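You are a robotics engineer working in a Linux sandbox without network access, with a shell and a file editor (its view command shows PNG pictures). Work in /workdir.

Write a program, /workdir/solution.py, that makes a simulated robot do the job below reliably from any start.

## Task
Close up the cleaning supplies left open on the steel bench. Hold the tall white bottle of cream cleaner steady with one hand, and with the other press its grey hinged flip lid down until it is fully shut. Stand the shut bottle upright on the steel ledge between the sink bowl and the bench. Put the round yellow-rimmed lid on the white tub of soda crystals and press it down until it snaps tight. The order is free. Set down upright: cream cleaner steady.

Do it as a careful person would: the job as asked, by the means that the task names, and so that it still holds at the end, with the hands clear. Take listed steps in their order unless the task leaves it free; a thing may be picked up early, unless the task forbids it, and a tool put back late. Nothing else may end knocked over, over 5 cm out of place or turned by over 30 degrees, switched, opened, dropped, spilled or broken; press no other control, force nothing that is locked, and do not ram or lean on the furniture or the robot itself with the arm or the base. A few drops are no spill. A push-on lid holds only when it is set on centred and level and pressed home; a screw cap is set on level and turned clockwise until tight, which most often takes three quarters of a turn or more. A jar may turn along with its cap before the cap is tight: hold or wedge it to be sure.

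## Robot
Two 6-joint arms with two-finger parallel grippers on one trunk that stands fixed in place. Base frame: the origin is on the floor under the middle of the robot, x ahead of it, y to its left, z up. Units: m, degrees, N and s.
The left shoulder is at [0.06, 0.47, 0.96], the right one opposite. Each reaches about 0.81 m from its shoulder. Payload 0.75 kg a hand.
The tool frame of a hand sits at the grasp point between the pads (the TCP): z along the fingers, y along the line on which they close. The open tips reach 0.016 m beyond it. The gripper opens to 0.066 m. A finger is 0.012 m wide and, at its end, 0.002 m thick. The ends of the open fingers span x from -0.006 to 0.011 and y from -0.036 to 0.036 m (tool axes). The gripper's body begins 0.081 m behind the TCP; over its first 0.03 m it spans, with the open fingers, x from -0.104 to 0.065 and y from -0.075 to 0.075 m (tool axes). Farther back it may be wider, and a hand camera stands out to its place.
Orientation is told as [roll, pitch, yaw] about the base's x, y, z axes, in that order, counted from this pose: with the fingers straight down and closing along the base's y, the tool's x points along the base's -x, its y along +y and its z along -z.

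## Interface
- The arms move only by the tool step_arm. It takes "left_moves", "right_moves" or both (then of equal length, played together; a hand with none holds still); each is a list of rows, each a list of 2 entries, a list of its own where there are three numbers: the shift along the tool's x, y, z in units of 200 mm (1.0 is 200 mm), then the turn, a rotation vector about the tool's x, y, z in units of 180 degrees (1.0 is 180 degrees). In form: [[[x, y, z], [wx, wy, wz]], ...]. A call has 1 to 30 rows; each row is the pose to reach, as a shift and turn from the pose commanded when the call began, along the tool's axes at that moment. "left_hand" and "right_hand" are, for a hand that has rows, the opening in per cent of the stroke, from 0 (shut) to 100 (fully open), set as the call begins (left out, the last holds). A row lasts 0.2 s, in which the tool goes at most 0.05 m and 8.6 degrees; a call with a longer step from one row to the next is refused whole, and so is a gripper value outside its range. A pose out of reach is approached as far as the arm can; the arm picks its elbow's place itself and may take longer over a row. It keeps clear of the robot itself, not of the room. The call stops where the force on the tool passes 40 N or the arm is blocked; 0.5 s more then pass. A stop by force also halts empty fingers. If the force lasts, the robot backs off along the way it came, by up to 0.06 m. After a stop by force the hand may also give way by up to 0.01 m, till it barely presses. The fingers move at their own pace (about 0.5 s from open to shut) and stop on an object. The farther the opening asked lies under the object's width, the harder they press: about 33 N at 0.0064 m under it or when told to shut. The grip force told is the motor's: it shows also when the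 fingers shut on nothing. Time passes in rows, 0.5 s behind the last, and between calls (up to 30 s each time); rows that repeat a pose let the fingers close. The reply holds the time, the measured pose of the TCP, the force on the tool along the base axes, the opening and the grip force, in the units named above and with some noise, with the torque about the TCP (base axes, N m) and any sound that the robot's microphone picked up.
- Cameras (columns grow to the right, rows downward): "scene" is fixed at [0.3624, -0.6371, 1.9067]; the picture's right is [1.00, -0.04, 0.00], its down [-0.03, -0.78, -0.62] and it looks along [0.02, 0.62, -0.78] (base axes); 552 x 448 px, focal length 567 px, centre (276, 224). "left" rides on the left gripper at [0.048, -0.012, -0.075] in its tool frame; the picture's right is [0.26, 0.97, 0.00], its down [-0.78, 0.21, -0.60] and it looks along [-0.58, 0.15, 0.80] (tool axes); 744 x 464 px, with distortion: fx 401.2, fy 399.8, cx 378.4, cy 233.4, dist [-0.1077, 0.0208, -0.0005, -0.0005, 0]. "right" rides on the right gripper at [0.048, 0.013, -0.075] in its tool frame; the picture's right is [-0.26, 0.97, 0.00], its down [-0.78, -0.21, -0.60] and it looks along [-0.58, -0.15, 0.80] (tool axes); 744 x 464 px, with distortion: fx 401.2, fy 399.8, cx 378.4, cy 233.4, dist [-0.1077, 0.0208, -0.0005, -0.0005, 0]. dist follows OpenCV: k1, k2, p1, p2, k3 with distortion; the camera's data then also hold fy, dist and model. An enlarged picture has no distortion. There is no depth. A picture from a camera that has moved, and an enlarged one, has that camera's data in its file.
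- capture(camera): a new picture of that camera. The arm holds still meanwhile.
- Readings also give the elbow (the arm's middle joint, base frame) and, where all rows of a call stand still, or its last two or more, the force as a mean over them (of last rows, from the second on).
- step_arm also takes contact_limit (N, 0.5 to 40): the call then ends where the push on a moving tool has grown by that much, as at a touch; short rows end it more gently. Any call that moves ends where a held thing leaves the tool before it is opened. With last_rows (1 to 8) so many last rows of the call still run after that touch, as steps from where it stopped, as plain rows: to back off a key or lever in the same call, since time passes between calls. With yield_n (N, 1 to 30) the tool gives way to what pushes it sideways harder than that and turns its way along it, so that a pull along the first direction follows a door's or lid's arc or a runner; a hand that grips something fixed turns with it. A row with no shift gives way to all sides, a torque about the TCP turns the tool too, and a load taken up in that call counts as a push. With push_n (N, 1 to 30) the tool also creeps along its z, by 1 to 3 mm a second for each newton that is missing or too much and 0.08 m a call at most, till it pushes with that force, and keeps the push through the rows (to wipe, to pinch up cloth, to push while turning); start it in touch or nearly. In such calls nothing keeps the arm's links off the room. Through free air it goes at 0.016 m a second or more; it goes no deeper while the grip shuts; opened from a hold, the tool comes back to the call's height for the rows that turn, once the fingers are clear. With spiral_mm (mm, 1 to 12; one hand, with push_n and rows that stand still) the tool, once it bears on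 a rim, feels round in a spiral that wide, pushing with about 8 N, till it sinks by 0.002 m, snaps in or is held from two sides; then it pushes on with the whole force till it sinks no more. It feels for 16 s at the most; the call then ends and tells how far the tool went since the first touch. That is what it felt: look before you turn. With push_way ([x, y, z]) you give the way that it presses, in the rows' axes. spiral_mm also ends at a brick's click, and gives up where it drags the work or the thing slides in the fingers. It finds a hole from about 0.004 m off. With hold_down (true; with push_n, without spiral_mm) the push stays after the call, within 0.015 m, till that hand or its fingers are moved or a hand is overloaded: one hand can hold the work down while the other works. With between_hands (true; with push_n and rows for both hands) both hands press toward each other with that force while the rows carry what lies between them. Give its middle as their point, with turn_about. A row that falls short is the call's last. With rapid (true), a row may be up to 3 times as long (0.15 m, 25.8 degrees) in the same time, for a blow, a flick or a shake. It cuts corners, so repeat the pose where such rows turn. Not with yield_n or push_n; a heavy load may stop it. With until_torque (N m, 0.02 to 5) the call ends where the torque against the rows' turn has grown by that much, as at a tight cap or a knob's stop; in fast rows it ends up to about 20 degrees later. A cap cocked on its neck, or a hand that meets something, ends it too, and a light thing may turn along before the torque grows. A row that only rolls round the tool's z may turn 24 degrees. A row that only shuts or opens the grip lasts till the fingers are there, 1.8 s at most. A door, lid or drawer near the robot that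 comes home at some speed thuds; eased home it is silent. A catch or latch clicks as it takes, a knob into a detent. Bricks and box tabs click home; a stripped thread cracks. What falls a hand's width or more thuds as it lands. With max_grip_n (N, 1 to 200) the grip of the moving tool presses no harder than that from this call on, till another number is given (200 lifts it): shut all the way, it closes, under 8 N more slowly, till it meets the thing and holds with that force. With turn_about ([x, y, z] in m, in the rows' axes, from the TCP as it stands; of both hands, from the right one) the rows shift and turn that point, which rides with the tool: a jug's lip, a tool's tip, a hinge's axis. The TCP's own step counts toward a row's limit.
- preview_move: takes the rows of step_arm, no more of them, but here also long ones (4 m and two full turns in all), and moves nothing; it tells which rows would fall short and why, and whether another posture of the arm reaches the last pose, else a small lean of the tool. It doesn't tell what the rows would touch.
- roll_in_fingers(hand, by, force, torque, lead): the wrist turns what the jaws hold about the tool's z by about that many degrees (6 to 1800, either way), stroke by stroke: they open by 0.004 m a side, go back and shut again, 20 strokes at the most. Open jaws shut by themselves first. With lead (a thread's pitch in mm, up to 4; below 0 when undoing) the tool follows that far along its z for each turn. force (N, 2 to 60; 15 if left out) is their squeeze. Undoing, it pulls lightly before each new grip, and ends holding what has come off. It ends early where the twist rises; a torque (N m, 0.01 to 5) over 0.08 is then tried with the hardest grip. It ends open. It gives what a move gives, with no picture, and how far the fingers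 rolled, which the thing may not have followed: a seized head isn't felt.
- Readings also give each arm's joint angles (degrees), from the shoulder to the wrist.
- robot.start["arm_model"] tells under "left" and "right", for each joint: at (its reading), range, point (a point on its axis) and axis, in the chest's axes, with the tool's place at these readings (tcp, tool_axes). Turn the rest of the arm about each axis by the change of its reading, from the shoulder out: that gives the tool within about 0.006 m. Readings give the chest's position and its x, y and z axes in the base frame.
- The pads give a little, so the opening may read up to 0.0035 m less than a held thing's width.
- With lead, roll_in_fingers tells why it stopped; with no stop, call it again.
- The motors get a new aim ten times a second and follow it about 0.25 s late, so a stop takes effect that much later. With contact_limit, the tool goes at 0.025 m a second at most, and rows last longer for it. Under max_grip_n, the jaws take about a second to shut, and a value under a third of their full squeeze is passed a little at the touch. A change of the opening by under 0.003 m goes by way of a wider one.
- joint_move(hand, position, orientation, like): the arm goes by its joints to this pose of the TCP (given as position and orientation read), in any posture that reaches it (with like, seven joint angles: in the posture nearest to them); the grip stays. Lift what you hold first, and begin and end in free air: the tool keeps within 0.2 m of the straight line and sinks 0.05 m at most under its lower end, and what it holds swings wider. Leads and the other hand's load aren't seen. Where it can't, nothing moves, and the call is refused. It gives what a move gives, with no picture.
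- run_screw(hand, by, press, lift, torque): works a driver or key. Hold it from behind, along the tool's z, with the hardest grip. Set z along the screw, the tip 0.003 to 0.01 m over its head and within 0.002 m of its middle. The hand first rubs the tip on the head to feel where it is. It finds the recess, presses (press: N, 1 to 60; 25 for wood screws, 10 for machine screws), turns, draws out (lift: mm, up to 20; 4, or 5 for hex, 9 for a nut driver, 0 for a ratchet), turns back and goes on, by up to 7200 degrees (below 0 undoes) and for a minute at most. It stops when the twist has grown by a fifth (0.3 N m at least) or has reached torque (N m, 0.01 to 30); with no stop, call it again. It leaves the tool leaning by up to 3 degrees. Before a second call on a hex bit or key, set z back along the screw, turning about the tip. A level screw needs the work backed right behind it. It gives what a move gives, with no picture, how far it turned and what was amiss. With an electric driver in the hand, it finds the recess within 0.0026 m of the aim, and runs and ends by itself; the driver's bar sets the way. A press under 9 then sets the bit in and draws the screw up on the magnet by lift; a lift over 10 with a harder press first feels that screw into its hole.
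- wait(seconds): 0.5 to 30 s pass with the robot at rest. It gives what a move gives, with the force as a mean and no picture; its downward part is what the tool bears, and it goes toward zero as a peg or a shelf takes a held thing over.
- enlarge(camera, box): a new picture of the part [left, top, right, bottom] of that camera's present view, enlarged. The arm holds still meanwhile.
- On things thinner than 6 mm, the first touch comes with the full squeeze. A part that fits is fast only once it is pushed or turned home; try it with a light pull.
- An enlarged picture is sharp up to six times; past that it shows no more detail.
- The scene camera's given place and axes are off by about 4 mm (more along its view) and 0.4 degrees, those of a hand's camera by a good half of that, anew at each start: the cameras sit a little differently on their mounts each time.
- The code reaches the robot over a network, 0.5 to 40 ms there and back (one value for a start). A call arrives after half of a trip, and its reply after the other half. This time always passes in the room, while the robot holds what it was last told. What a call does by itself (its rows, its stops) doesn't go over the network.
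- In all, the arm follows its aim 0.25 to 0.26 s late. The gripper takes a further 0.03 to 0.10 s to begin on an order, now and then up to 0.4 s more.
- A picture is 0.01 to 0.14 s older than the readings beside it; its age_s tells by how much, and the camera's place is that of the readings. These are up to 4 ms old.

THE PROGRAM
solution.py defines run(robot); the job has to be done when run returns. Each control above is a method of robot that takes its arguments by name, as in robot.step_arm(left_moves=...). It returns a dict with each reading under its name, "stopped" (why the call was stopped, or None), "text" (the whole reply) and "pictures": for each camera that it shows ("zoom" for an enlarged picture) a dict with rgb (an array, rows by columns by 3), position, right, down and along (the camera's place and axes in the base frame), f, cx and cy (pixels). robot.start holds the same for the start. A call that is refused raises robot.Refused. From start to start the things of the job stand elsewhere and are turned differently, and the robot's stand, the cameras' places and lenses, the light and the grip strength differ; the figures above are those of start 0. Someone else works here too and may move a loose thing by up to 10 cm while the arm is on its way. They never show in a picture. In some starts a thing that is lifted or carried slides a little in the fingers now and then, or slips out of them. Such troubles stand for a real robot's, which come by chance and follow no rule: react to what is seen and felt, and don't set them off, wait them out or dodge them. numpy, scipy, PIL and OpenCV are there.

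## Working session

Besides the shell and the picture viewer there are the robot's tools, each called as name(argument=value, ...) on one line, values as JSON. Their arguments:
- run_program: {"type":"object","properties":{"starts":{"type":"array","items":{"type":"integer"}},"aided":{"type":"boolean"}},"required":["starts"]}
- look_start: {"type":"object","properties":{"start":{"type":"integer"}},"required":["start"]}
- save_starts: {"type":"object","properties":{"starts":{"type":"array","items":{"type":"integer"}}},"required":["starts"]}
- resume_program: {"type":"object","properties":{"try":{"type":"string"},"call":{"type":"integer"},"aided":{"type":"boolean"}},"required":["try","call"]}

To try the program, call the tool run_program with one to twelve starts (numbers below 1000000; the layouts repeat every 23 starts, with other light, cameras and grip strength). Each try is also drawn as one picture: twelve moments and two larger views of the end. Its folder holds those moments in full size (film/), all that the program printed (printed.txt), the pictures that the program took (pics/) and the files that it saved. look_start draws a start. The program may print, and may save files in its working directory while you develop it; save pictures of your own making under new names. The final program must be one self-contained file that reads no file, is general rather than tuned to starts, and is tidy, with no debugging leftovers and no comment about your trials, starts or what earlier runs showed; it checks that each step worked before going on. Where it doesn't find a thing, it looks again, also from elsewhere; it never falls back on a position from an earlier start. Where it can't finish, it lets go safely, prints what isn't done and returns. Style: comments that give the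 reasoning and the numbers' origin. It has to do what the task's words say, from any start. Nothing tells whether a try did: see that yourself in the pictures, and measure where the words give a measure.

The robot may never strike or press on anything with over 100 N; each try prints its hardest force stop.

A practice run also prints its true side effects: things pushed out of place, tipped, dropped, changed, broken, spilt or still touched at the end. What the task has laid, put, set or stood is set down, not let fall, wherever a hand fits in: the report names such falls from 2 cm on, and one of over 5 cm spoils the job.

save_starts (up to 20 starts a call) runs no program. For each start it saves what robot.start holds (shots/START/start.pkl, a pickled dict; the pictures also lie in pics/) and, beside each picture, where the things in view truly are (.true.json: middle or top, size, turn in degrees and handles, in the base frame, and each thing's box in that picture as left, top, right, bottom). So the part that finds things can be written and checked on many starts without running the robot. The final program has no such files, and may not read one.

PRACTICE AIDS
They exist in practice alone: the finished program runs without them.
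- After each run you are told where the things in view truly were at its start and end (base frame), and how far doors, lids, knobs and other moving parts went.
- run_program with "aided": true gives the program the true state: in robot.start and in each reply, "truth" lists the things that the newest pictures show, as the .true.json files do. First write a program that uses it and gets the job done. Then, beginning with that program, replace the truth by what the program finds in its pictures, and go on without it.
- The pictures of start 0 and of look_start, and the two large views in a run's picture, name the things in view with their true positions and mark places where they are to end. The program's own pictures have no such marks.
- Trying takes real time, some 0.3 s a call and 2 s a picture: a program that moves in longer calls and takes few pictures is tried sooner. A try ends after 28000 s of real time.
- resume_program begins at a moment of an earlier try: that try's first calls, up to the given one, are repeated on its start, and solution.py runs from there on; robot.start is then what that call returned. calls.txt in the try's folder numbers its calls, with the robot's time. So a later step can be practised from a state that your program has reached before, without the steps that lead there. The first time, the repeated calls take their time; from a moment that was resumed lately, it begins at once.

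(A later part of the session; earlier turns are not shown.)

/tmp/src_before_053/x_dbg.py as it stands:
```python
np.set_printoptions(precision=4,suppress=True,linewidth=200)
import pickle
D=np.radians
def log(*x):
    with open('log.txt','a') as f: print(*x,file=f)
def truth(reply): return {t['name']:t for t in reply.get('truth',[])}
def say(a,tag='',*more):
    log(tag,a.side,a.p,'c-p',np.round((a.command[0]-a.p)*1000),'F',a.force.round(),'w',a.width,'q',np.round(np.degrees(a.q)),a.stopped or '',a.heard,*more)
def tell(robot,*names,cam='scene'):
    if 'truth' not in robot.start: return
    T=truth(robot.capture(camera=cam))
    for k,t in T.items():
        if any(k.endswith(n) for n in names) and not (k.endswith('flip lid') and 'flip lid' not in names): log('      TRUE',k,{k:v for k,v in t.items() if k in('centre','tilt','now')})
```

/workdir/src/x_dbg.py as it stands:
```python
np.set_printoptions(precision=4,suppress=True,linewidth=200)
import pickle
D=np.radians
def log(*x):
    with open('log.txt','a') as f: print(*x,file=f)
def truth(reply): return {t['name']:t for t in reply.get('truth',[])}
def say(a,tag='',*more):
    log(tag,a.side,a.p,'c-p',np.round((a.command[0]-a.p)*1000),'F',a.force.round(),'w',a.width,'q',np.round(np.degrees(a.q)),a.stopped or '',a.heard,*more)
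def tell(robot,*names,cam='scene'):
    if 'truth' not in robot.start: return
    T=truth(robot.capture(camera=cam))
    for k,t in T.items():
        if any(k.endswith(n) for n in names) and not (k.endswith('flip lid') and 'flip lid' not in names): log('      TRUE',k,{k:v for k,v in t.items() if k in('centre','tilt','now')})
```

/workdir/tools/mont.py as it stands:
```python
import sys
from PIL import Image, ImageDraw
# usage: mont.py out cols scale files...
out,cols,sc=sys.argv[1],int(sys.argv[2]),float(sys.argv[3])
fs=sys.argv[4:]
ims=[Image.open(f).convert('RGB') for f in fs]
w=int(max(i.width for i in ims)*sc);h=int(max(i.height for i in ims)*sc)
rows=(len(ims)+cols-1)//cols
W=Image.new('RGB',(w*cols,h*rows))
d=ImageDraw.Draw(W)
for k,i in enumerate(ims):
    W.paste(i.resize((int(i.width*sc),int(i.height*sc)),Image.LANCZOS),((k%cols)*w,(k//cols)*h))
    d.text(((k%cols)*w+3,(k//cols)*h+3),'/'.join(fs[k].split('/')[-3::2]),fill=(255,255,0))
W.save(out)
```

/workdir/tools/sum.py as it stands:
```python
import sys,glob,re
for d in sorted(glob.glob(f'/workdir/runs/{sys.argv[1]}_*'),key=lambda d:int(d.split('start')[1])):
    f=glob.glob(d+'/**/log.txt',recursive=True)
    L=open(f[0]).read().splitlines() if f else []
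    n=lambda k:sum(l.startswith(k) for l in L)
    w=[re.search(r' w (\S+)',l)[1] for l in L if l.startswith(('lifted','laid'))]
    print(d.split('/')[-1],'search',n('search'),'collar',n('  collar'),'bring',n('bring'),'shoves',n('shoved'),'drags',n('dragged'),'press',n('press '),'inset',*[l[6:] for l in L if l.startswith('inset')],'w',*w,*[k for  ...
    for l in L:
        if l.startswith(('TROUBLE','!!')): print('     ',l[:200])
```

```bash
cd /workdir; python tools/sum.py 058 | grep -v '!!' | cut -c1-120; grep -v "spot\|match\|sight\|^!!" runs/058_start1126/log.txt | cut -c1-135 | head -70; echo; grep "^carry\|^down\|^grip\|^bring" runs/057_start114/log.txt | head -14 | cut -c1-135
```

```text
058_start1121 search 1 collar 9 bring 0 shoves 2 drags 0 press 1 inset 133 22 w 0.0055 0.0055 click snap
058_start1122 search 1 collar 14 bring 1 shoves 2 drags 0 press 1 inset 129 20 w 0.0054 0.0053 click snap
058_start1123 search 1 collar 16 bring 1 shoves 2 drags 0 press 1 inset 131 22 w 0.0055 0.0053 click snap
058_start1124 search 1 collar 9 bring 0 shoves 2 drags 0 press 2 inset 130 22 w 0.0056 0.0056 click snap
058_start1125 search 1 collar 10 bring 0 shoves 2 drags 0 press 1 inset 132 21 w 0.0055 0.0056 click snap
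058_start1126 search 3 collar 24 bring 1 shoves 2 drags 0 press 2 inset 130 17 w 0.0041 0.0042 click snap
      TROUBLE close_bottle: Trouble('the bottle met something: stopped in row 3 (left hand): the force on the tool passe
      TROUBLE close_bottle: Trouble('the bottle met something: stopped in row 5 (left hand): the force on the tool passe
058_start1127 search 1 collar 9 bring 0 shoves 2 drags 0 press 2 inset 132 21 w 0.0049 0.0049 click snap
058_start1128 search 1 collar 9 bring 0 shoves 2 drags 0 press 1 inset 133 21 w 0.0054 0.0053 click snap
058_start1129 search 1 collar 10 bring 0 shoves 2 drags 0 press 1 inset 135 19 w 0.0056 0.0056 click snap
058_start1130 search 1 collar 14 bring 1 shoves 2 drags 0 press 2 inset 131 21 w 0.0057 0.0056 click snap
058_start1131 search 1 collar 10 bring 0 shoves 2 drags 0 press 1 inset 131 21 w 0.0053 0.0053 click snap
058_start1132 search 1 collar 9 bring 0 shoves 2 drags 0 press 2 inset 130 21 w 0.0055 0.0056 click snap
edges [0.276] [0.4368]
ledge [0.631  0.2008 0.88  ]
search -52 [0.5425 0.0236 1.1445]
  collar left [0.5308 0.011  1.1469] in tool [-28.8 -18.3 169.6]
tub 0.69 None
tub 0.37 None
tub 0.39 None
tub 0.65 (array([ 0.4023, -0.1029,  0.9778]), array([-0.0062, -0.0544,  0.9985]))
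tub 0.66 (array([ 0.4024, -0.102 ,  0.9783]), array([-0.0026, -0.0537,  0.9986]))
bring to [ 0.5208 -0.049   1.1469] tub [ 0.4024 -0.102   0.9783]
  collar left [0.5358 0.0143 1.1506] in tool [-29.4   5.5 166.7]
  collar left [0.5341 0.0089 1.1531] in tool [-1.9 -5.7 62.9]
  collar left [0.5335 0.0091 1.1524] in tool [  0.1 -16.9  62.5]
  collar left [0.5345 0.0085 1.1546] in tool [-0.3  0.1 21.8]
grip left [0.5309 0.0128 1.1579] c-p [ 1.  1. 10.] F [-16.  16.  -3.] w 0.0331 q [-44.  22.  66.   0.  22.   0.]  
carry left [0.5317 0.0128 1.1723] c-p [-1.  3. 28.] F [-20.  17. -17.] w 0.0328 q [-44.  23.  62.  -1.  25.   1.]   14
carry left [ 0.5247 -0.0159  1.1758] c-p [-4.  1. 26.] F [-20.  23. -19.] w 0.0328 q [-46.  26.  56.   0.  27.  -0.]   18
carry left [ 0.5175 -0.0445  1.1725] c-p [-4.  1. 29.] F [-20.  24. -17.] w 0.0328 q [-48.  31.  48.   0.  31.   0.]   15
down left [ 0.5161 -0.0447  1.1582] c-p [-8.  8. 39.] F [ 22. -23.   7.] w 0.0328 q [-49.  30.  55.   1.  24.  -0.]   1.145900000000000
  collar left [ 0.5156 -0.0512  1.1476] in tool [-27.5  -5.5 165.6]
  collar right [ 0.5179 -0.0658  1.1841] in tool [-55.8 -11.1 139.5]
  collar right [ 0.5147 -0.0632  1.18  ] in tool [ 4.9  4.5 62.6]
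  collar right [ 0.4885 -0.0826  1.1863] in tool [11.7  1.  31. ]
  collar right [ 0.5169 -0.0639  1.1807] in tool [-7.6  2.4 93.1]
  collar left [ 0.516  -0.0563  1.1519] in tool [-2.7 -4.  64. ]
  collar left [ 0.5152 -0.0528  1.1519] in tool [ -3.  -12.3  59.7]
  collar left [ 0.515  -0.0563  1.1525] in tool [-3.2  8.2 62.5]
hinge -45.0 open 50.0 1.4 dip 24.0
  collar left [ 0.5171 -0.056   1.1535] in tool [-0.5  1.2 21.1]
grip left [ 0.5135 -0.0512  1.1571] c-p [-2. -1. 12.] F [-18.  21.  -6.] w 0.0319 q [-48.  31.  51.  -7.  28.   9.]  
swept right [ 0.5053 -0.0692  1.2213] c-p [-10.  -6.  26.] F [19. 12. 10.] w 0.0 q [ 38.  13.  64.  21.  39. -23.]  
pressed right [ 0.5063 -0.0715  1.216 ] c-p [-7. -7. 23.] F [17. 12.  9.] w 0.0 q [ 38.  13.  66.  22.  37. -24.]  heard: click -3.2
carry left [ 0.5131 -0.0518  1.1739] c-p [-4.  2. 27.] F [-22.  26. -21.] w 0.0313 q [-48.  32.  46.  -6.  32.   8.]   17
carry left [ 0.5152 -0.0535  1.1579] c-p [-2.  2. 16.] F [-9.  9. -4.] w 0.0313 q [-48.  33.  47.  -6.  32.   8.] stopped in row 1 (lef
carry left [ 0.5159 -0.0539  1.1582] c-p [-1.  1.  7.] F [-2.  3.  2.] w 0.0313 q [-48.  34.  44.  -5.  36.   8.] stopped in row 4 (lef
carry left [ 0.5169 -0.0539  1.159 ] c-p [-1.  2.  9.] F [-2.  3.  2.] w 0.031 q [-48.  36.  40.  -5.  39.   7.] stopped in row 4 (left
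carry left [ 0.5171 -0.054   1.1589] c-p [-1.  1.  4.] F [ 2. -2.  7.] w 0.0309 q [-48.  37.  38.  -4.  41.   7.] stopped in row 3 (lef
down left [ 0.5177 -0.0543  1.1591] c-p [ 0. -0.  0.] F [-2.  2.  6.] w 0.0309 q [-48.  36.  39.  -4.  40.   8.] stopped in row 4 (left
TROUBLE close_bottle: Trouble('the bottle met something: stopped in row 3 (left hand): the force on the tool passed its limit at 40 N (
search -52 [ 0.522  -0.0317  1.1427]
  collar left [ 0.5149 -0.0404  1.1502] in tool [-26.9  -9.7 168.2]
  collar left [ 0.5137 -0.0445  1.1529] in tool [-0.4 -6.3 62. ]
  collar left [ 0.5138 -0.0431  1.1509] in tool [  0.9 -13.2  61. ]
  collar left [ 0.5139 -0.0452  1.1542] in tool [-1.2 -2.5 20.6]
grip left [ 0.5109 -0.0405  1.1584] c-p [-2. -0. 11.] F [-9. 12. -0.] w 0.0316 q [-49.  28.  55.   5.  26.  -4.]  
carry left [ 0.5096 -0.0419  1.1758] c-p [-3.  3. 26.] F [-22.  24. -19.] w 0.0313 q [-49.  29.  51.   4.  30.  -3.]   17
carry left [ 0.5133 -0.0339  1.1589] c-p [0. 0. 0.] F [-2.  1.  6.] w 0.0312 q [-48.  28.  55.   2.  28.  -1.] stopped in row 2 (left h
carry left [ 0.5135 -0.0313  1.1589] c-p [0. 0. 0.] F [-5.  4.  3.] w 0.0312 q [-48.  28.  55.   1.  29.   0.] stopped in row 5 (left h
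carry left [ 0.5134 -0.0293  1.1587] c-p [1. 0. 0.] F [-2.  2.  7.] w 0.0312 q [-48.  27.  56.   1.  28.   1.] stopped in row 5 (left h
carry left [ 0.5129 -0.0285  1.1588] c-p [0. 0. 0.] F [-1.  0.  5.] w 0.0312 q [-48.  27.  56.   0.  28.   1.] stopped in row 5 (left h
down left [ 0.5116 -0.028   1.1584] c-p [-7.  9. 38.] F [ 22. -23.   8.] w 0.0312 q [-48.  26.  59.   0.  26.   1.]   1.146400000000000
TROUBLE close_bottle: Trouble('the bottle met something: stopped in row 5 (left hand): the force on the tool passed its limit at 40 N (
search -52 [ 0.5223 -0.0234  1.141 ]
  collar left [ 0.5157 -0.0307  1.1501] in tool [-33.1  -8.9 167.5]
  collar left [ 0.515  -0.0355  1.1523] in tool [-3.6 -5.5 62.9]
  collar left [ 0.5151 -0.0343  1.1525] in tool [ -3.1 -15.4  61.3]
  collar left [ 0.5153 -0.0364  1.1544] in tool [-2.7 -2.  21. ]
grip left [ 0.5119 -0.0303  1.1572] c-p [-0.  0.  3.] F [ 0. -2.  4.] w 0.0312 q [-48.  27.  59.   4.  25.  -2.]  
carry left [ 0.512  -0.0302  1.169 ] c-p [-2.  3. 26.] F [-18.  19. -16.] w 0.0307 q [-48.  27.  55.   3.  28.  -3.]   12
carry left [ 0.5149 -0.0232  1.1584] c-p [1. 0. 0.] F [-1.  2.  6.] w 0.0307 q [-48.  26.  58.   2.  27.  -1.] stopped in row 4 (left h
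carry left [ 0.5164 -0.0177  1.1585] c-p [0. 0. 0.] F [-2. -0.  7.] w 0.0307 q [-47.  26.  58.   1.  28.   0.] stopped in row 6 (left h
carry left [ 0.5168 -0.014   1.1586] c-p [0. 0. 0.] F [-2.  1.  7.] w 0.0307 q [-47.  25.  59.   1.  28.   0.] stopped in row 5 (left h
carry left [ 0.5138 -0.0079  1.1734] c-p [-11.  13.  53.] F [ 23. -25.   4.] w 0.0307 q [-46.  23.  61.  -1.  26.   2.]   16
carry left [0.5121 0.0179 1.1738] c-p [-10.  12.  51.] F [ 21. -22.   3.] w 0.0307 q [-45.  19.  68.  -0.  23.   2.]   17
carry left [0.5131 0.0445 1.1755] c-p [-11.  11.  47.] F [ 21. -19.   2.] w 0.0307 q [-43.  15.  73.   0.  22.   2.]   18
carry left [0.512  0.0681 1.1734] c-p [-11.  11.  45.] F [ 20. -18.   2.] w 0.0307 q [-42.  11.  79.  -1.  20.   3.]   16
carry left [0.5114 0.0933 1.1744] c-p [-11.  10.  42.] F [ 18. -15.  -2.] w 0.0307 q [-40.   8.  83.   1.  19.   0.]   17
carry left [0.5105 0.1192 1.1738] c-p [-10.   9.  41.] F [ 18. -15.   3.] w 0.0307 q [-38.   5.  88.   0.  18.   2.]   17
carry left [0.5109 0.1437 1.1747] c-p [-10.   9.  38.] F [ 15. -11.  -3.] w 0.0307 q [-36.   2.  91.   0.  17.   2.]   18
carry left [0.5106 0.1679 1.1748] c-p [-9.  9. 35.] F [ 17. -12.  -2.] w 0.0307 q [-34.  -1.  94.   1.  16.   0.]   18

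bring to [ 0.4906 -0.0206  1.147 ] tub [ 0.3896 -0.1315  0.9898]
grip left [0.5311 0.0145 1.1579] c-p [-0. -0. 10.] F [-5.  7.  1.] w 0.0333 q [-44.  22.  66.   0.  22.   0.]  
carry left [0.5316 0.0139 1.1721] c-p [-1.  3. 28.] F [-19.  17. -17.] w 0.0329 q [-44.  22.  63.   0.  24.   0.]   14
carry left [ 0.5096 -0.0038  1.1691] c-p [-12.  10.  51.] F [ 22. -22.   1.] w 0.0329 q [-46.  22.  64.  -0.  25.   0.]   11
carry left [ 0.4883 -0.0178  1.1713] c-p [-12.  11.  51.] F [ 21. -23.   3.] w 0.0329 q [-49.  21.  65.   1.  24.   0.]   13
down left [ 0.4868 -0.0166  1.1573] c-p [-8.  8. 39.] F [ 18. -21.   4.] w 0.0329 q [-49.  20.  70.   1.  19.   1.]   1.145900000000000
grip left [ 0.4873 -0.0192  1.1577] c-p [ 0.  0. 10.] F [-15.  15.  -3.] w 0.0325 q [-48.  21.  68. -11.  22.  11.]  
carry left [ 0.4885 -0.0194  1.1729] c-p [-2.  3. 27.] F [-13.  16. -14.] w 0.0324 q [-48.  21.  64.  -9.  25.  10.]   15
carry left [0.488  0.0032 1.1735] c-p [-9. 13. 47.] F [ 19. -22.   2.] w 0.0318 q [-47.  17.  70.  -0.  22.   0.]   16
carry left [0.4882 0.0289 1.1724] c-p [-10.  12.  46.] F [ 19. -21.   3.] w 0.0323 q [-46.  13.  76.  -1.  20.   1.]   15
carry left [0.4866 0.0536 1.1754] c-p [-10.  11.  42.] F [ 18. -18.  -1.] w 0.032 q [-44.  10.  81.  -1.  20.   1.]   18
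carry left [0.4858 0.0788 1.1739] c-p [-9. 10. 41.] F [ 18. -16.   0.] w 0.032 q [-43.   6.  86.   1.  18.  -1.]   16
carry left [0.4858 0.1042 1.1729] c-p [-9.  9. 40.] F [ 17. -15.   1.] w 0.032 q [-41.   3.  90.  -1.  18.   1.]   15
carry left [0.4863 0.1282 1.1736] c-p [-9.  9. 38.] F [ 17. -14.   1.] w 0.032 q [-39.  -0.  94.  -0.  17.  -0.]   16
```

```bash
cd /workdir && grep "^tub" runs/058_start1126/log.txt; Z=($(ls runs/058_start1126/pics/*zoom.png)); python tools/mont.py view/m.png 4 0.6 runs/058_start1126/pics/$(ls runs/058_start1126/pics | grep scene.png | sed -n 2p) ${Z[0]} ${Z[3]} ${Z[4]} ${Z[5]} ${Z[6]} ${Z[8]} ${Z[9]}; grep -h "^tub.*array" runs/0{47,48,55,56,57,58}_*/log.txt | awk '{print $2}' | sort -n | head -20 | tr '\n' ' '
```

```text
tub 0.69 None
tub 0.37 None
tub 0.39 None
tub 0.65 (array([ 0.4023, -0.1029,  0.9778]), array([-0.0062, -0.0544,  0.9985]))
tub 0.66 (array([ 0.4024, -0.102 ,  0.9783]), array([-0.0026, -0.0537,  0.9986]))
tub 0.92 (array([ 0.3974, -0.1231,  0.9921]), array([-0.0136, -0.0065,  0.9999]))
0.6 0.6 0.63 0.64 0.65 0.66 0.67 0.68 0.68 0.68 0.71 0.72 0.73 0.73 0.74 0.74 0.75 0.76 0.78 0.78 
```

View /workdir/view/m.png

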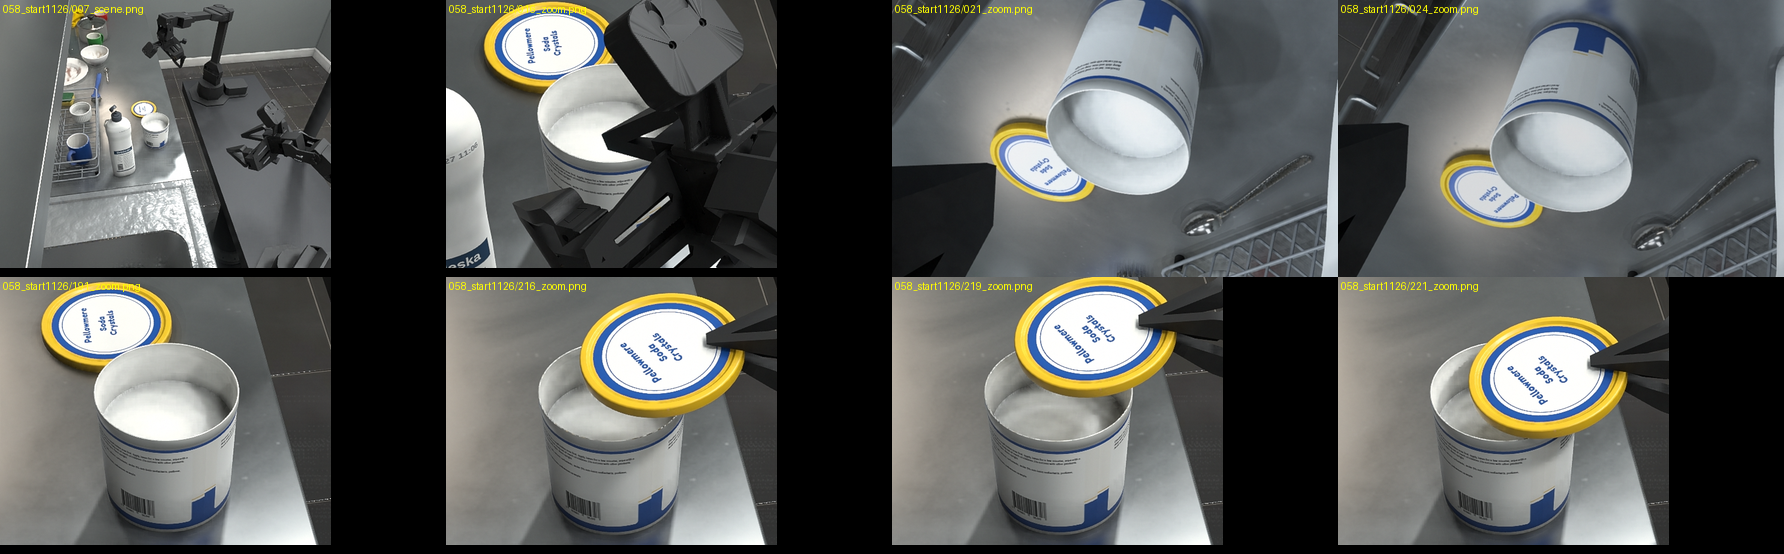

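```bash
cd /workdir && cat build.sh && wc -l src/*.py
```

```text
#!/bin/bash
# build.sh [body|dbg] -> solution.py ; lines ending in #dbg are dropped from the final
cd /workdir
if [ "$1" = dbg ]; then cat src/[a-w]_*.py src/x_dbg.py src/z_*.py > solution.py
elif [ -n "$1" ]; then cat src/[a-w]_*.py src/x_dbg.py src/z_*.py $1 > solution.py
else cat src/[a-w]_*.py src/z_*.py | grep -v '#dbg$' > solution.py; fi
python -m py_compile solution.py
   60 src/a_head.py
  211 src/b_arm.py
  105 src/c_view.py
  108 src/d_lid.py
  190 src/e_cap.py
   78 src/f_tub.py
   69 src/g_bench.py
  301 src/h_bottle.py
  419 src/i_close.py
   15 src/x_dbg.py
   91 src/z_main.py
 1647 total
```

```bash
cd /workdir && cat src/h_bottle.py
```

```text
# ---------------------------------------------------------------- the bottle

COLLAR_GRIP = np.array([0.002, 0.0, 0.006])         # where the collar's middle is held, in tool axes
COLLAR_OPENING = 0.027                              # squeezes the collar fully, but spares the 25 mm flip lid
HOLDING_DIP = np.radians(20)                        # any steeper, the fingers meet the flip lid
PRESSING_DIPS = np.radians([28, 24, 20, 16])        # flatter reaches farther; at 12 the finger lies flat
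HANDS_APART = np.radians(52)                        # least azimuth of each hand when both are at the cap
BOTTLE_LOAD = np.radians([0, -0.85, -0.55, 0, -0.5, 0])     # measured extra lag of the joints
CARRY_HEIGHT = 0.016                                # a bottle that slips from here stays standing
CARRY_STEP = 0.03                                   # its top dragged this far, it leans by 6 degrees
CARRY_SPEED = 0.05
HINGES = np.radians(np.arange(0, 360, 7.5))         # the bearings and openings of the flip lid that are tried
OPENINGS = np.radians([0, 10, 20, 30, 40, 50, 60, 75, 90])


def see_collar(arm, expected):
    """The picture, the collar's middle and its axis."""
    view = arm.look()
    found = find_collar(view, expected[2], 0.45, expected)
    if found is None:
        raise Trouble(f"the {arm.side} camera does not see the bottle's cap")
    log("  collar", arm.side, found[0], "in tool", np.round(1000 * arm.axes.T @ (found[0] - arm.p), 1))  #dbg
    return view, *found


def look_out(arm, azimuth, radius):
    """Points the hand outward from its shoulder, from over the height of the bottle."""
    azimuth = np.radians(azimuth)
    arm.move(SHOULDER[arm.side] + radius * heading(azimuth) + 0.27 * UP, tool_axes(azimuth, np.radians(32)),
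             speed=0.25, opening=STROKE)


def search_bottle(left):
    """Roughly where the cap is."""
    for azimuth, radius in ((-52, 0.28), (-64, 0.3), (-38, 0.3), (-22, 0.3), (-76, 0.32), (-52, 0.38)):
        look_out(left, azimuth, radius)
        found = find_collar(left.look(), BENCH_TOP + COLLAR_OVER_FOOT, 0.7)
        log("search", azimuth, found and found[0])  #dbg
        if found is not None:
            return found[0]
    raise Trouble("no standing bottle is to be seen")


def azimuth_to(arm, collar):
    """Straight out from the shoulder, but leaving room for the other hand at the cap."""
    azimuth = bearing(collar - SHOULDER[arm.side])
    return max(azimuth, HANDS_APART) if arm.side == "right" else min(azimuth, -HANDS_APART)


def face_collar(arm, collar, azimuth):
    """Brings the open hand to 0.16 m from the cap and returns the collar as seen from there."""
    for aside in (0.0, 0.02, -0.02, 0.0):
        expected = np.r_[collar[:2], BENCH_TOP + COLLAR_OVER_FOOT]
        arm.move(expected + turn(azimuth * UP) @ [-0.16, aside, 0.04], tool_axes(azimuth, PRESSING_DIPS[0]),
                 speed=0.2, opening=STROKE)
        with contextlib.suppress(Trouble):
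            collar = see_collar(arm, expected)[1]
            if np.linalg.norm((collar - expected)[:2]) < 0.04:
                return collar
    raise Trouble("the bottle is not where it was")


def close_in(arm, collar, axes):
    """Looks at the cap from 55 mm before the grip. Its width tells the distance, and a thing
    behind it can make it look wider: so it looks from a step aside, too, till two views agree."""
    sightings = []
    for aside in (0.0, 0.012, -0.012, 0.02, -0.02):
        arm.move(collar - axes @ (COLLAR_GRIP + [0, -aside, 0.055]), axes, speed=0.08)
        with contextlib.suppress(Trouble):
            view, seen, up = see_collar(arm, collar)
            for other in sightings:
                if np.linalg.norm(seen - other) < 0.003:
                    return view, (seen + other) / 2, up
            sightings.append(seen)
            if np.linalg.norm(seen - collar) > 0.02:        # moved, or seen wrong from afar
                collar = seen
    if len(sightings) < 3:
        raise Trouble(f"the {arm.side} camera does not see the bottle's cap from near by")
    return view, np.median(sightings, axis=0), up


def holds_collar(arm):
    return COLLAR_OPENING + 0.002 < arm.width < 0.036


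def grip_collar(arm, collar, axes):
    arm.move(collar - axes @ (COLLAR_GRIP + [0, 0, 0.015]), axes, speed=0.08)
    view, seen, _ = see_collar(arm, collar)
    if np.linalg.norm(seen - collar) > 0.015:
        raise Trouble("the bottle has been moved")
    ray = unit(seen - view.eye)
    arm.move(seen + ray * (ray @ (collar - seen)) - axes @ COLLAR_GRIP, axes, speed=0.04, within=0.002)
    arm.grip(COLLAR_OPENING, rows=4)
    say(arm, "grip")  #dbg
    if not holds_collar(arm):
        raise Trouble("the fingers missed the bottle's collar")


def back_off(arm, distance=0.1):
    """Opens the hand and draws it back along its fingers."""
    arm.relax()
    arm.grip(STROKE, rows=3)
    arm.move(arm.p - distance * arm.axes[:, 2], speed=0.1)


def reach_for_bottle(left, collar):
    """Closes in on the collar with the arm pointing straight at it, as it carries best."""
    azimuth = bearing(collar - SHOULDER[left.side])
    return close_in(left, face_collar(left, collar, azimuth), tool_axes(azimuth, HOLDING_DIP))


def set_bottle_down(arm, height):
    """Lowers the held bottle till it stands, from about this height of the hand on, and lets go."""
    for depth in (0.012, 0.024, 0.036):
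        if not holds_collar(arm):
            break
        goal = np.r_[arm.p[:2], height - depth]
        arm.follow([(goal, arm.axes)], speed=0.025)
        say(arm, "down", height - depth)  #dbg
        if arm.p[2] > goal[2] + 0.006:
            break
    back_off(arm, 0.075)


def in_steps(way):
    for here, there in zip(way, way[1:]):
        count = int(np.ceil(np.linalg.norm((there - here)[:2]) / CARRY_STEP))
        yield from np.linspace(here, there, count + 1)[1:]


def carry_bottle(arm, way, ledge):
    """Carries the held bottle low through these places, stands it at the last and lets go. It goes
    step by step, to feel that it still has the collar."""
    start, held = arm.pose

    def pose(place):
        axes = turn([0, 0, bearing(place - SHOULDER[arm.side]) - bearing(held[:, 2])]) @ held
        return np.r_[(place - axes @ COLLAR_GRIP)[:2], start[2] + CARRY_HEIGHT], axes

    def surface(y):
        return LEDGE_TOP if y > ledge[1] - LEDGE_TO_JOINT + 0.03 else BENCH_TOP

    arm.load = BOTTLE_LOAD
    try:
        for leg in [(start + CARRY_HEIGHT * UP, held), *map(pose, in_steps([start + held @ COLLAR_GRIP, *way]))]:
            for _ in range(4):
                # After a stop the arm has sagged: lift again before going on.
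                lift = [(np.r_[arm.p[:2], leg[0][2]], arm.axes)] if arm.stopped else []
                arrived = arm.follow(lift + [leg], CARRY_SPEED, learn=0.5)
                say(arm, "carry", round(1000 * (arm.p[2] - start[2])))  #dbg
                if not holds_collar(arm):
                    raise Trouble("the bottle slipped out of the fingers")
                if arrived and abs(arm.p[2] - leg[0][2]) < 0.005:
                    break
            if not arrived:
                raise Trouble(f"the bottle met something: {arm.stopped}")
    finally:
        set_bottle_down(arm, start[2] + surface(arm.p[1]) - surface(start[1]))


def pressing_axes(right, collar, spare=0.0):
    """The steepest hand that reaches over the cap and `spare` farther, or None."""
    azimuth = azimuth_to(right, collar)
    beyond = np.r_[(collar + (0.02 + spare) * heading(azimuth))[:2], BENCH_TOP + COLLAR_OVER_FOOT + 0.08]
    hands = (tool_axes(azimuth, dip) for dip in PRESSING_DIPS)
    return next((axes for axes in hands if right.reaches(beyond, axes)), None)


def bring_in_reach(left, right, collar, front, ledge):
    """Moves a bottle that the right hand can't reach to the nearest free place where it can."""
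    right.move(*right.home, speed=0.25)
    watch = Watch(left.robot, left)
    watch.find_tub()
    joint = ledge[1] - LEDGE_TO_JOINT
    shifts = np.mgrid[-0.35:0.05:0.01, -0.35:0.01:0.01, 0:1].reshape(3, -1).T
    for shift in sorted(shifts, key=np.linalg.norm):
        # The bottle's foot reaches 0.042 m from its axis; 0.03 m more allow for what is seen wrong.
        # The dish rack takes up the bench from 0.33 m behind its edge.
        place = collar + shift
        path = collar + np.linspace(0.3, 1, 8)[:, None] * shift
        if (0.072 < place[0] - front < 0.258 and place[1] < joint - 0.05
                and np.linalg.norm((path - watch.tub)[:, :2], axis=1).min() > RIM_RADIUS + 0.072
                and pressing_axes(right, place, spare=0.02) is not None):
            log("bring to", place, "tub", watch.tub)  #dbg
            off_ledge = [np.r_[place[0], collar[1:]]] if collar[1] > joint else []
            _, collar, _ = reach_for_bottle(left, collar)
            grip_collar(left, collar, left.axes)
            carry_bottle(left, off_ledge + [place], ledge)
            return place
    raise Trouble("there is no free place where both hands reach the bottle")


def press_flip_lid(right, shut, axes, hinge):
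    """Presses the flip lid down to where the hand is at `shut`. True if it got there."""
    # Pressed from straight above, a lid this far open may fall back: sweep it over from the hinge's side.
    back = heading(hinge)
    right.move(shut + 0.03 * back + 0.03 * UP, axes, speed=0.08, within=0.002)
    right.follow([(shut - 0.004 * back, axes)], speed=0.03)
    say(right, "swept")  #dbg
    for depth in (0.008, 0.014, 0.02):              # the arm gives about 1 mm for each newton
        right.follow([(shut - 0.004 * back - depth * UP, axes)], speed=0.02)
        say(right, "pressed", round(1000 * (right.p[2] - shut[2]), 1))  #dbg
        if "click" in right.heard or right.stopped:
            break
    home = abs(right.p[2] - shut[2]) < 0.005
    right.move(shut + 0.02 * UP, axes, speed=0.06)
    return home


def shut_flip_lid(left, right, front, ledge):
    """Holds the bottle by its collar with the left hand and presses the flip lid shut with the
    right. Ends with the left hand still holding it."""
    collar = search_bottle(left)
    collar = face_collar(left, collar, azimuth_to(left, collar))
    if pressing_axes(right, collar) is None:
        collar = bring_in_reach(left, right, collar, front, ledge)
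        collar = face_collar(left, collar, azimuth_to(left, collar))
    holding, pressing = tool_axes(azimuth_to(left, collar), HOLDING_DIP), pressing_axes(right, collar, spare=-0.01)
    if pressing is None:
        raise Trouble("the bottle stands out of the right hand's reach")

    # Each hand's readings are off in their own way, so each measures the cap for itself. The right
    # one does so first: its open fingers would be in the way of the left ones.
    azimuth = azimuth_to(right, collar)
    view, cap, up = close_in(right, face_collar(right, collar, azimuth), pressing)
    if np.linalg.norm((cap - collar)[:2]) > 0.045:
        raise Trouble("the bottle has been moved")
    scores = flip_lid_scores(view, cap, up, HINGES, OPENINGS)
    shut = cap + (HINGE[1] + CUP_SPAN[1]) * UP - pressing @ TIP_CORNER
    waiting = shut - 0.07 * heading(azimuth) + 0.035 * UP
    right.move(waiting, pressing, opening=0.0)

    before, (view, collar, up) = collar, close_in(left, collar, holding)
    if np.linalg.norm(collar - before) > 0.03:
        raise Trouble("the bottle has been moved")
    scores += flip_lid_scores(view, collar, up, HINGES, OPENINGS)
    hinge, opening = np.unravel_index(scores.argmax(), scores.shape)
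    log("hinge", np.degrees(wrap(HINGES[hinge])).round(), "open", np.degrees(OPENINGS[opening]).round(), scores.max().round(2), "dip", np.degrees(np.arcsin(-pressing[2, 2])).round())  #dbg
    grip_collar(left, collar, holding)
    right.heard = ""
    home = press_flip_lid(right, shut, pressing, HINGES[hinge])
    right.move(waiting - 0.06 * heading(azimuth), pressing)
    # A catch that had taken before gives no click.
    if "click" not in right.heard and not (OPENINGS[opening] == 0 and home):
        raise Trouble("the flip lid did not click shut")


def looks_shut(view, collar, up):
    return OPENINGS[flip_lid_scores(view, collar, up, HINGES, OPENINGS).max(0).argmax()] < np.radians(15)


def way_to_ledge(collar, goal, ledge):
    """Away from the tub first. Then inward, clear of the raised rim at the front of the sink. Then
    across to the ledge and along it, since the dish rack stands in the corner between."""
    x, y, z = collar
    joint = ledge[1] - LEDGE_TO_JOINT
    inward = min(max(x, ledge[0] - LEDGE_FROM_FRONT + 0.14), goal[0])
    return np.array([[x, max(y, joint - 0.1), z], [inward, max(y, joint), z], [inward, goal[1], z], goal])


def stand_on_ledge(left, ledge):
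    """Takes the bottle, held or not, to the ledge and checks that it stands there. Returns False
    if it is found open again: fingers that slip off the collar can catch the flip lid's tab."""
    # The side toward the bench has the more room; 0.68 m is as far as the arm carries well.
    goal = ledge + [0, -0.01, COLLAR_OVER_FOOT]
    goal[0] = min(goal[0], SHOULDER["left"][0] + np.sqrt(0.68 ** 2 - (goal - SHOULDER["left"])[1] ** 2))

    def in_place(collar):
        return abs(collar[1] - goal[1]) < 0.03 and abs(collar[0] - goal[0]) < 0.05

    if not holds_collar(left):
        view, collar, up = reach_for_bottle(left, search_bottle(left))
        if not in_place(collar) and looks_shut(view, collar, up):
            grip_collar(left, collar, left.axes)
    if holds_collar(left):
        carry_bottle(left, way_to_ledge(left.p + left.axes @ COLLAR_GRIP, goal, ledge), ledge)
        view, collar, up = close_in(left, goal, left.axes)
    log("stands", np.round(1000 * (collar - goal)), up, looks_shut(view, collar, up)); tell(left.robot, "bottle", "flip lid", cam="left")  #dbg
    left.move(left.p - 0.03 * left.axes[:, 2], speed=0.1)
    if not looks_shut(view, collar, up):
        return False
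    if not in_place(collar) or up[2] < np.cos(0.25):                # the hand's own tilt is in doubt by 0.15
        raise Trouble("the bottle does not stand upright on the ledge")
    return True


def look_for_ledge(robot, left, front):
    """The ledge in the scene camera, or else in the left hand's; that hand has to be empty."""
    look_out(left, -52, 0.28)                       # clear of the lines that are looked for
    ledge = find_ledge(View(robot.capture(camera="scene")["pictures"]["scene"]), front, 0.012)
    if ledge is None:
        left.move(*left.home, speed=0.25)
        left.move([front + 0.08, 0.29, 1.06], tool_axes(np.radians(-25), np.radians(65)), opening=0.0)
        ledge = find_ledge(left.look(), front, 0.1)
        left.move(*left.home, opening=STROKE)
    log("ledge", ledge)  #dbg
    if ledge is None:
        raise Trouble("the ledge is not to be seen")
    return ledge
```

```bash
cd /workdir && cat src/g_bench.py
```

```text
# ---------------------------------------------------------------- the bench and the ledge in pictures

# The fitted furniture, measured once. Where the robot stands in front of it is found anew.
BENCH_TOP = 0.888
LEDGE_TOP = 0.880
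LEDGE_FROM_FRONT = 0.355                            # its middle, from the front edge of the bench
LEDGE_TO_BOWL = 0.075                               # from its middle to the bowl, on the left
LEDGE_TO_JOINT = 0.110                              # and to the joint with the bench, on the right
STRIP = 0.002                                       # the pitch at which lines are searched for


def strips(view, origin, along, length, width):
    """Log brightness on a level patch: rows run along `along`, and follow each other leftward."""
    across, ahead = np.mgrid[0:width:STRIP, 0:length:2 * STRIP]
    pixels = view.pixels(origin + ahead[..., None] * along + across[..., None] * np.cross(UP, along))
    light = sample(np.log(cv2.GaussianBlur(view.rgb.mean(2), (0, 0), 0.6) + 8), pixels)
    return np.where(view.inside(pixels), ndimage.uniform_filter1d(light, 3, axis=1), np.nan)


def rises(light, rows):
    """How much brighter it is so many rows on than so many rows back."""
    rise = np.roll(light, -rows, 0) - np.roll(light, rows, 0)
    rise[:rows] = rise[-rows:] = np.nan
    return rise


def find_edge(view, y, slant):
    """The x of the bench's front edge at this y, or None. The edge runs within `slant` (rad) of
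    the base's y."""
    scores, nearest = [], 0.18
    for angle in np.arange(-slant, slant + 1e-6, 0.006):
        along = np.cross(heading(angle), UP)
        light = strips(view, np.array([nearest, y, BENCH_TOP]) - 0.25 * along, along, 0.5, 0.34)
        # The steel is brighter than the cupboard under it, and has no lines of its own for 0.11 m.
        rise = np.minimum(np.fmax(rises(light, 2), 2 * (light - np.roll(light, 2, 0))), rises(light, 6) + 0.05)
        share = np.nan_to_num(np.clip(rise / 0.25, 0, 1)).mean(1)
        lines = np.nan_to_num(np.clip(np.abs(rises(light, 1)) / 0.25, 0, 1)).mean(1)
        scores.append([share[k] - lines[k + 5:k + 55].max() for k in range(len(lines) - 40)])
    score = np.max(scores, axis=0)
    # Marks on the steel score under 0.12. The robot's own table may score more, but it ends
    # nearer, so the farthest edge is the one.
    edges = np.flatnonzero((score > 0.22) & (score == ndimage.maximum_filter1d(score, 19)))
    log("edges", nearest + STRIP * edges, score[edges])  #dbg
    return nearest + STRIP * edges[-1] if len(edges) else None


def find_ledge(view, front, slant):
    """The middle of the ledge, from the bowl's edge and the joint on either side of it; or None."""
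    best = (0.1, None)
    for angle in np.arange(-slant, slant + 1e-6, 0.006):
        along = heading(angle)
        origin = np.array([front + 0.03, -0.05, LEDGE_TOP + 0.003])
        light = strips(view, origin, along, 0.5, 0.6)
        bowl = np.nan_to_num(np.clip(-rises(light, 2)[:, 25:] / 0.15, 0, 1))
        groove = np.minimum(np.roll(light, 2, 0), np.roll(light, -2, 0)) - light
        joint = np.nan_to_num(np.clip(groove / 0.06, 0, 1))
        bowl, joint = (ndimage.maximum_filter1d(share - ndimage.median_filter(share, 21), 5)
                       for share in (bowl.mean(1), joint.mean(1)))
        rows = np.arange(round(LEDGE_TO_JOINT / STRIP), len(bowl) - round(LEDGE_TO_BOWL / STRIP))
        score = np.sqrt(np.maximum(bowl[rows + round(LEDGE_TO_BOWL / STRIP)], 0)
                        * np.maximum(joint[rows - round(LEDGE_TO_JOINT / STRIP)], 0))
        row = rows[score.argmax()]
        if score.max() > max(best[0], 1.4 * score[np.abs(rows - row) > 10].max()):
            # The ledge runs along the base's x: take its y where it was seen best, near the front.
            y = (origin + 0.2 * along + row * STRIP * np.cross(UP, along))[1]
            best = (score.max(), np.array([front + LEDGE_FROM_FRONT, y, LEDGE_TOP]))
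    return best[1]
```

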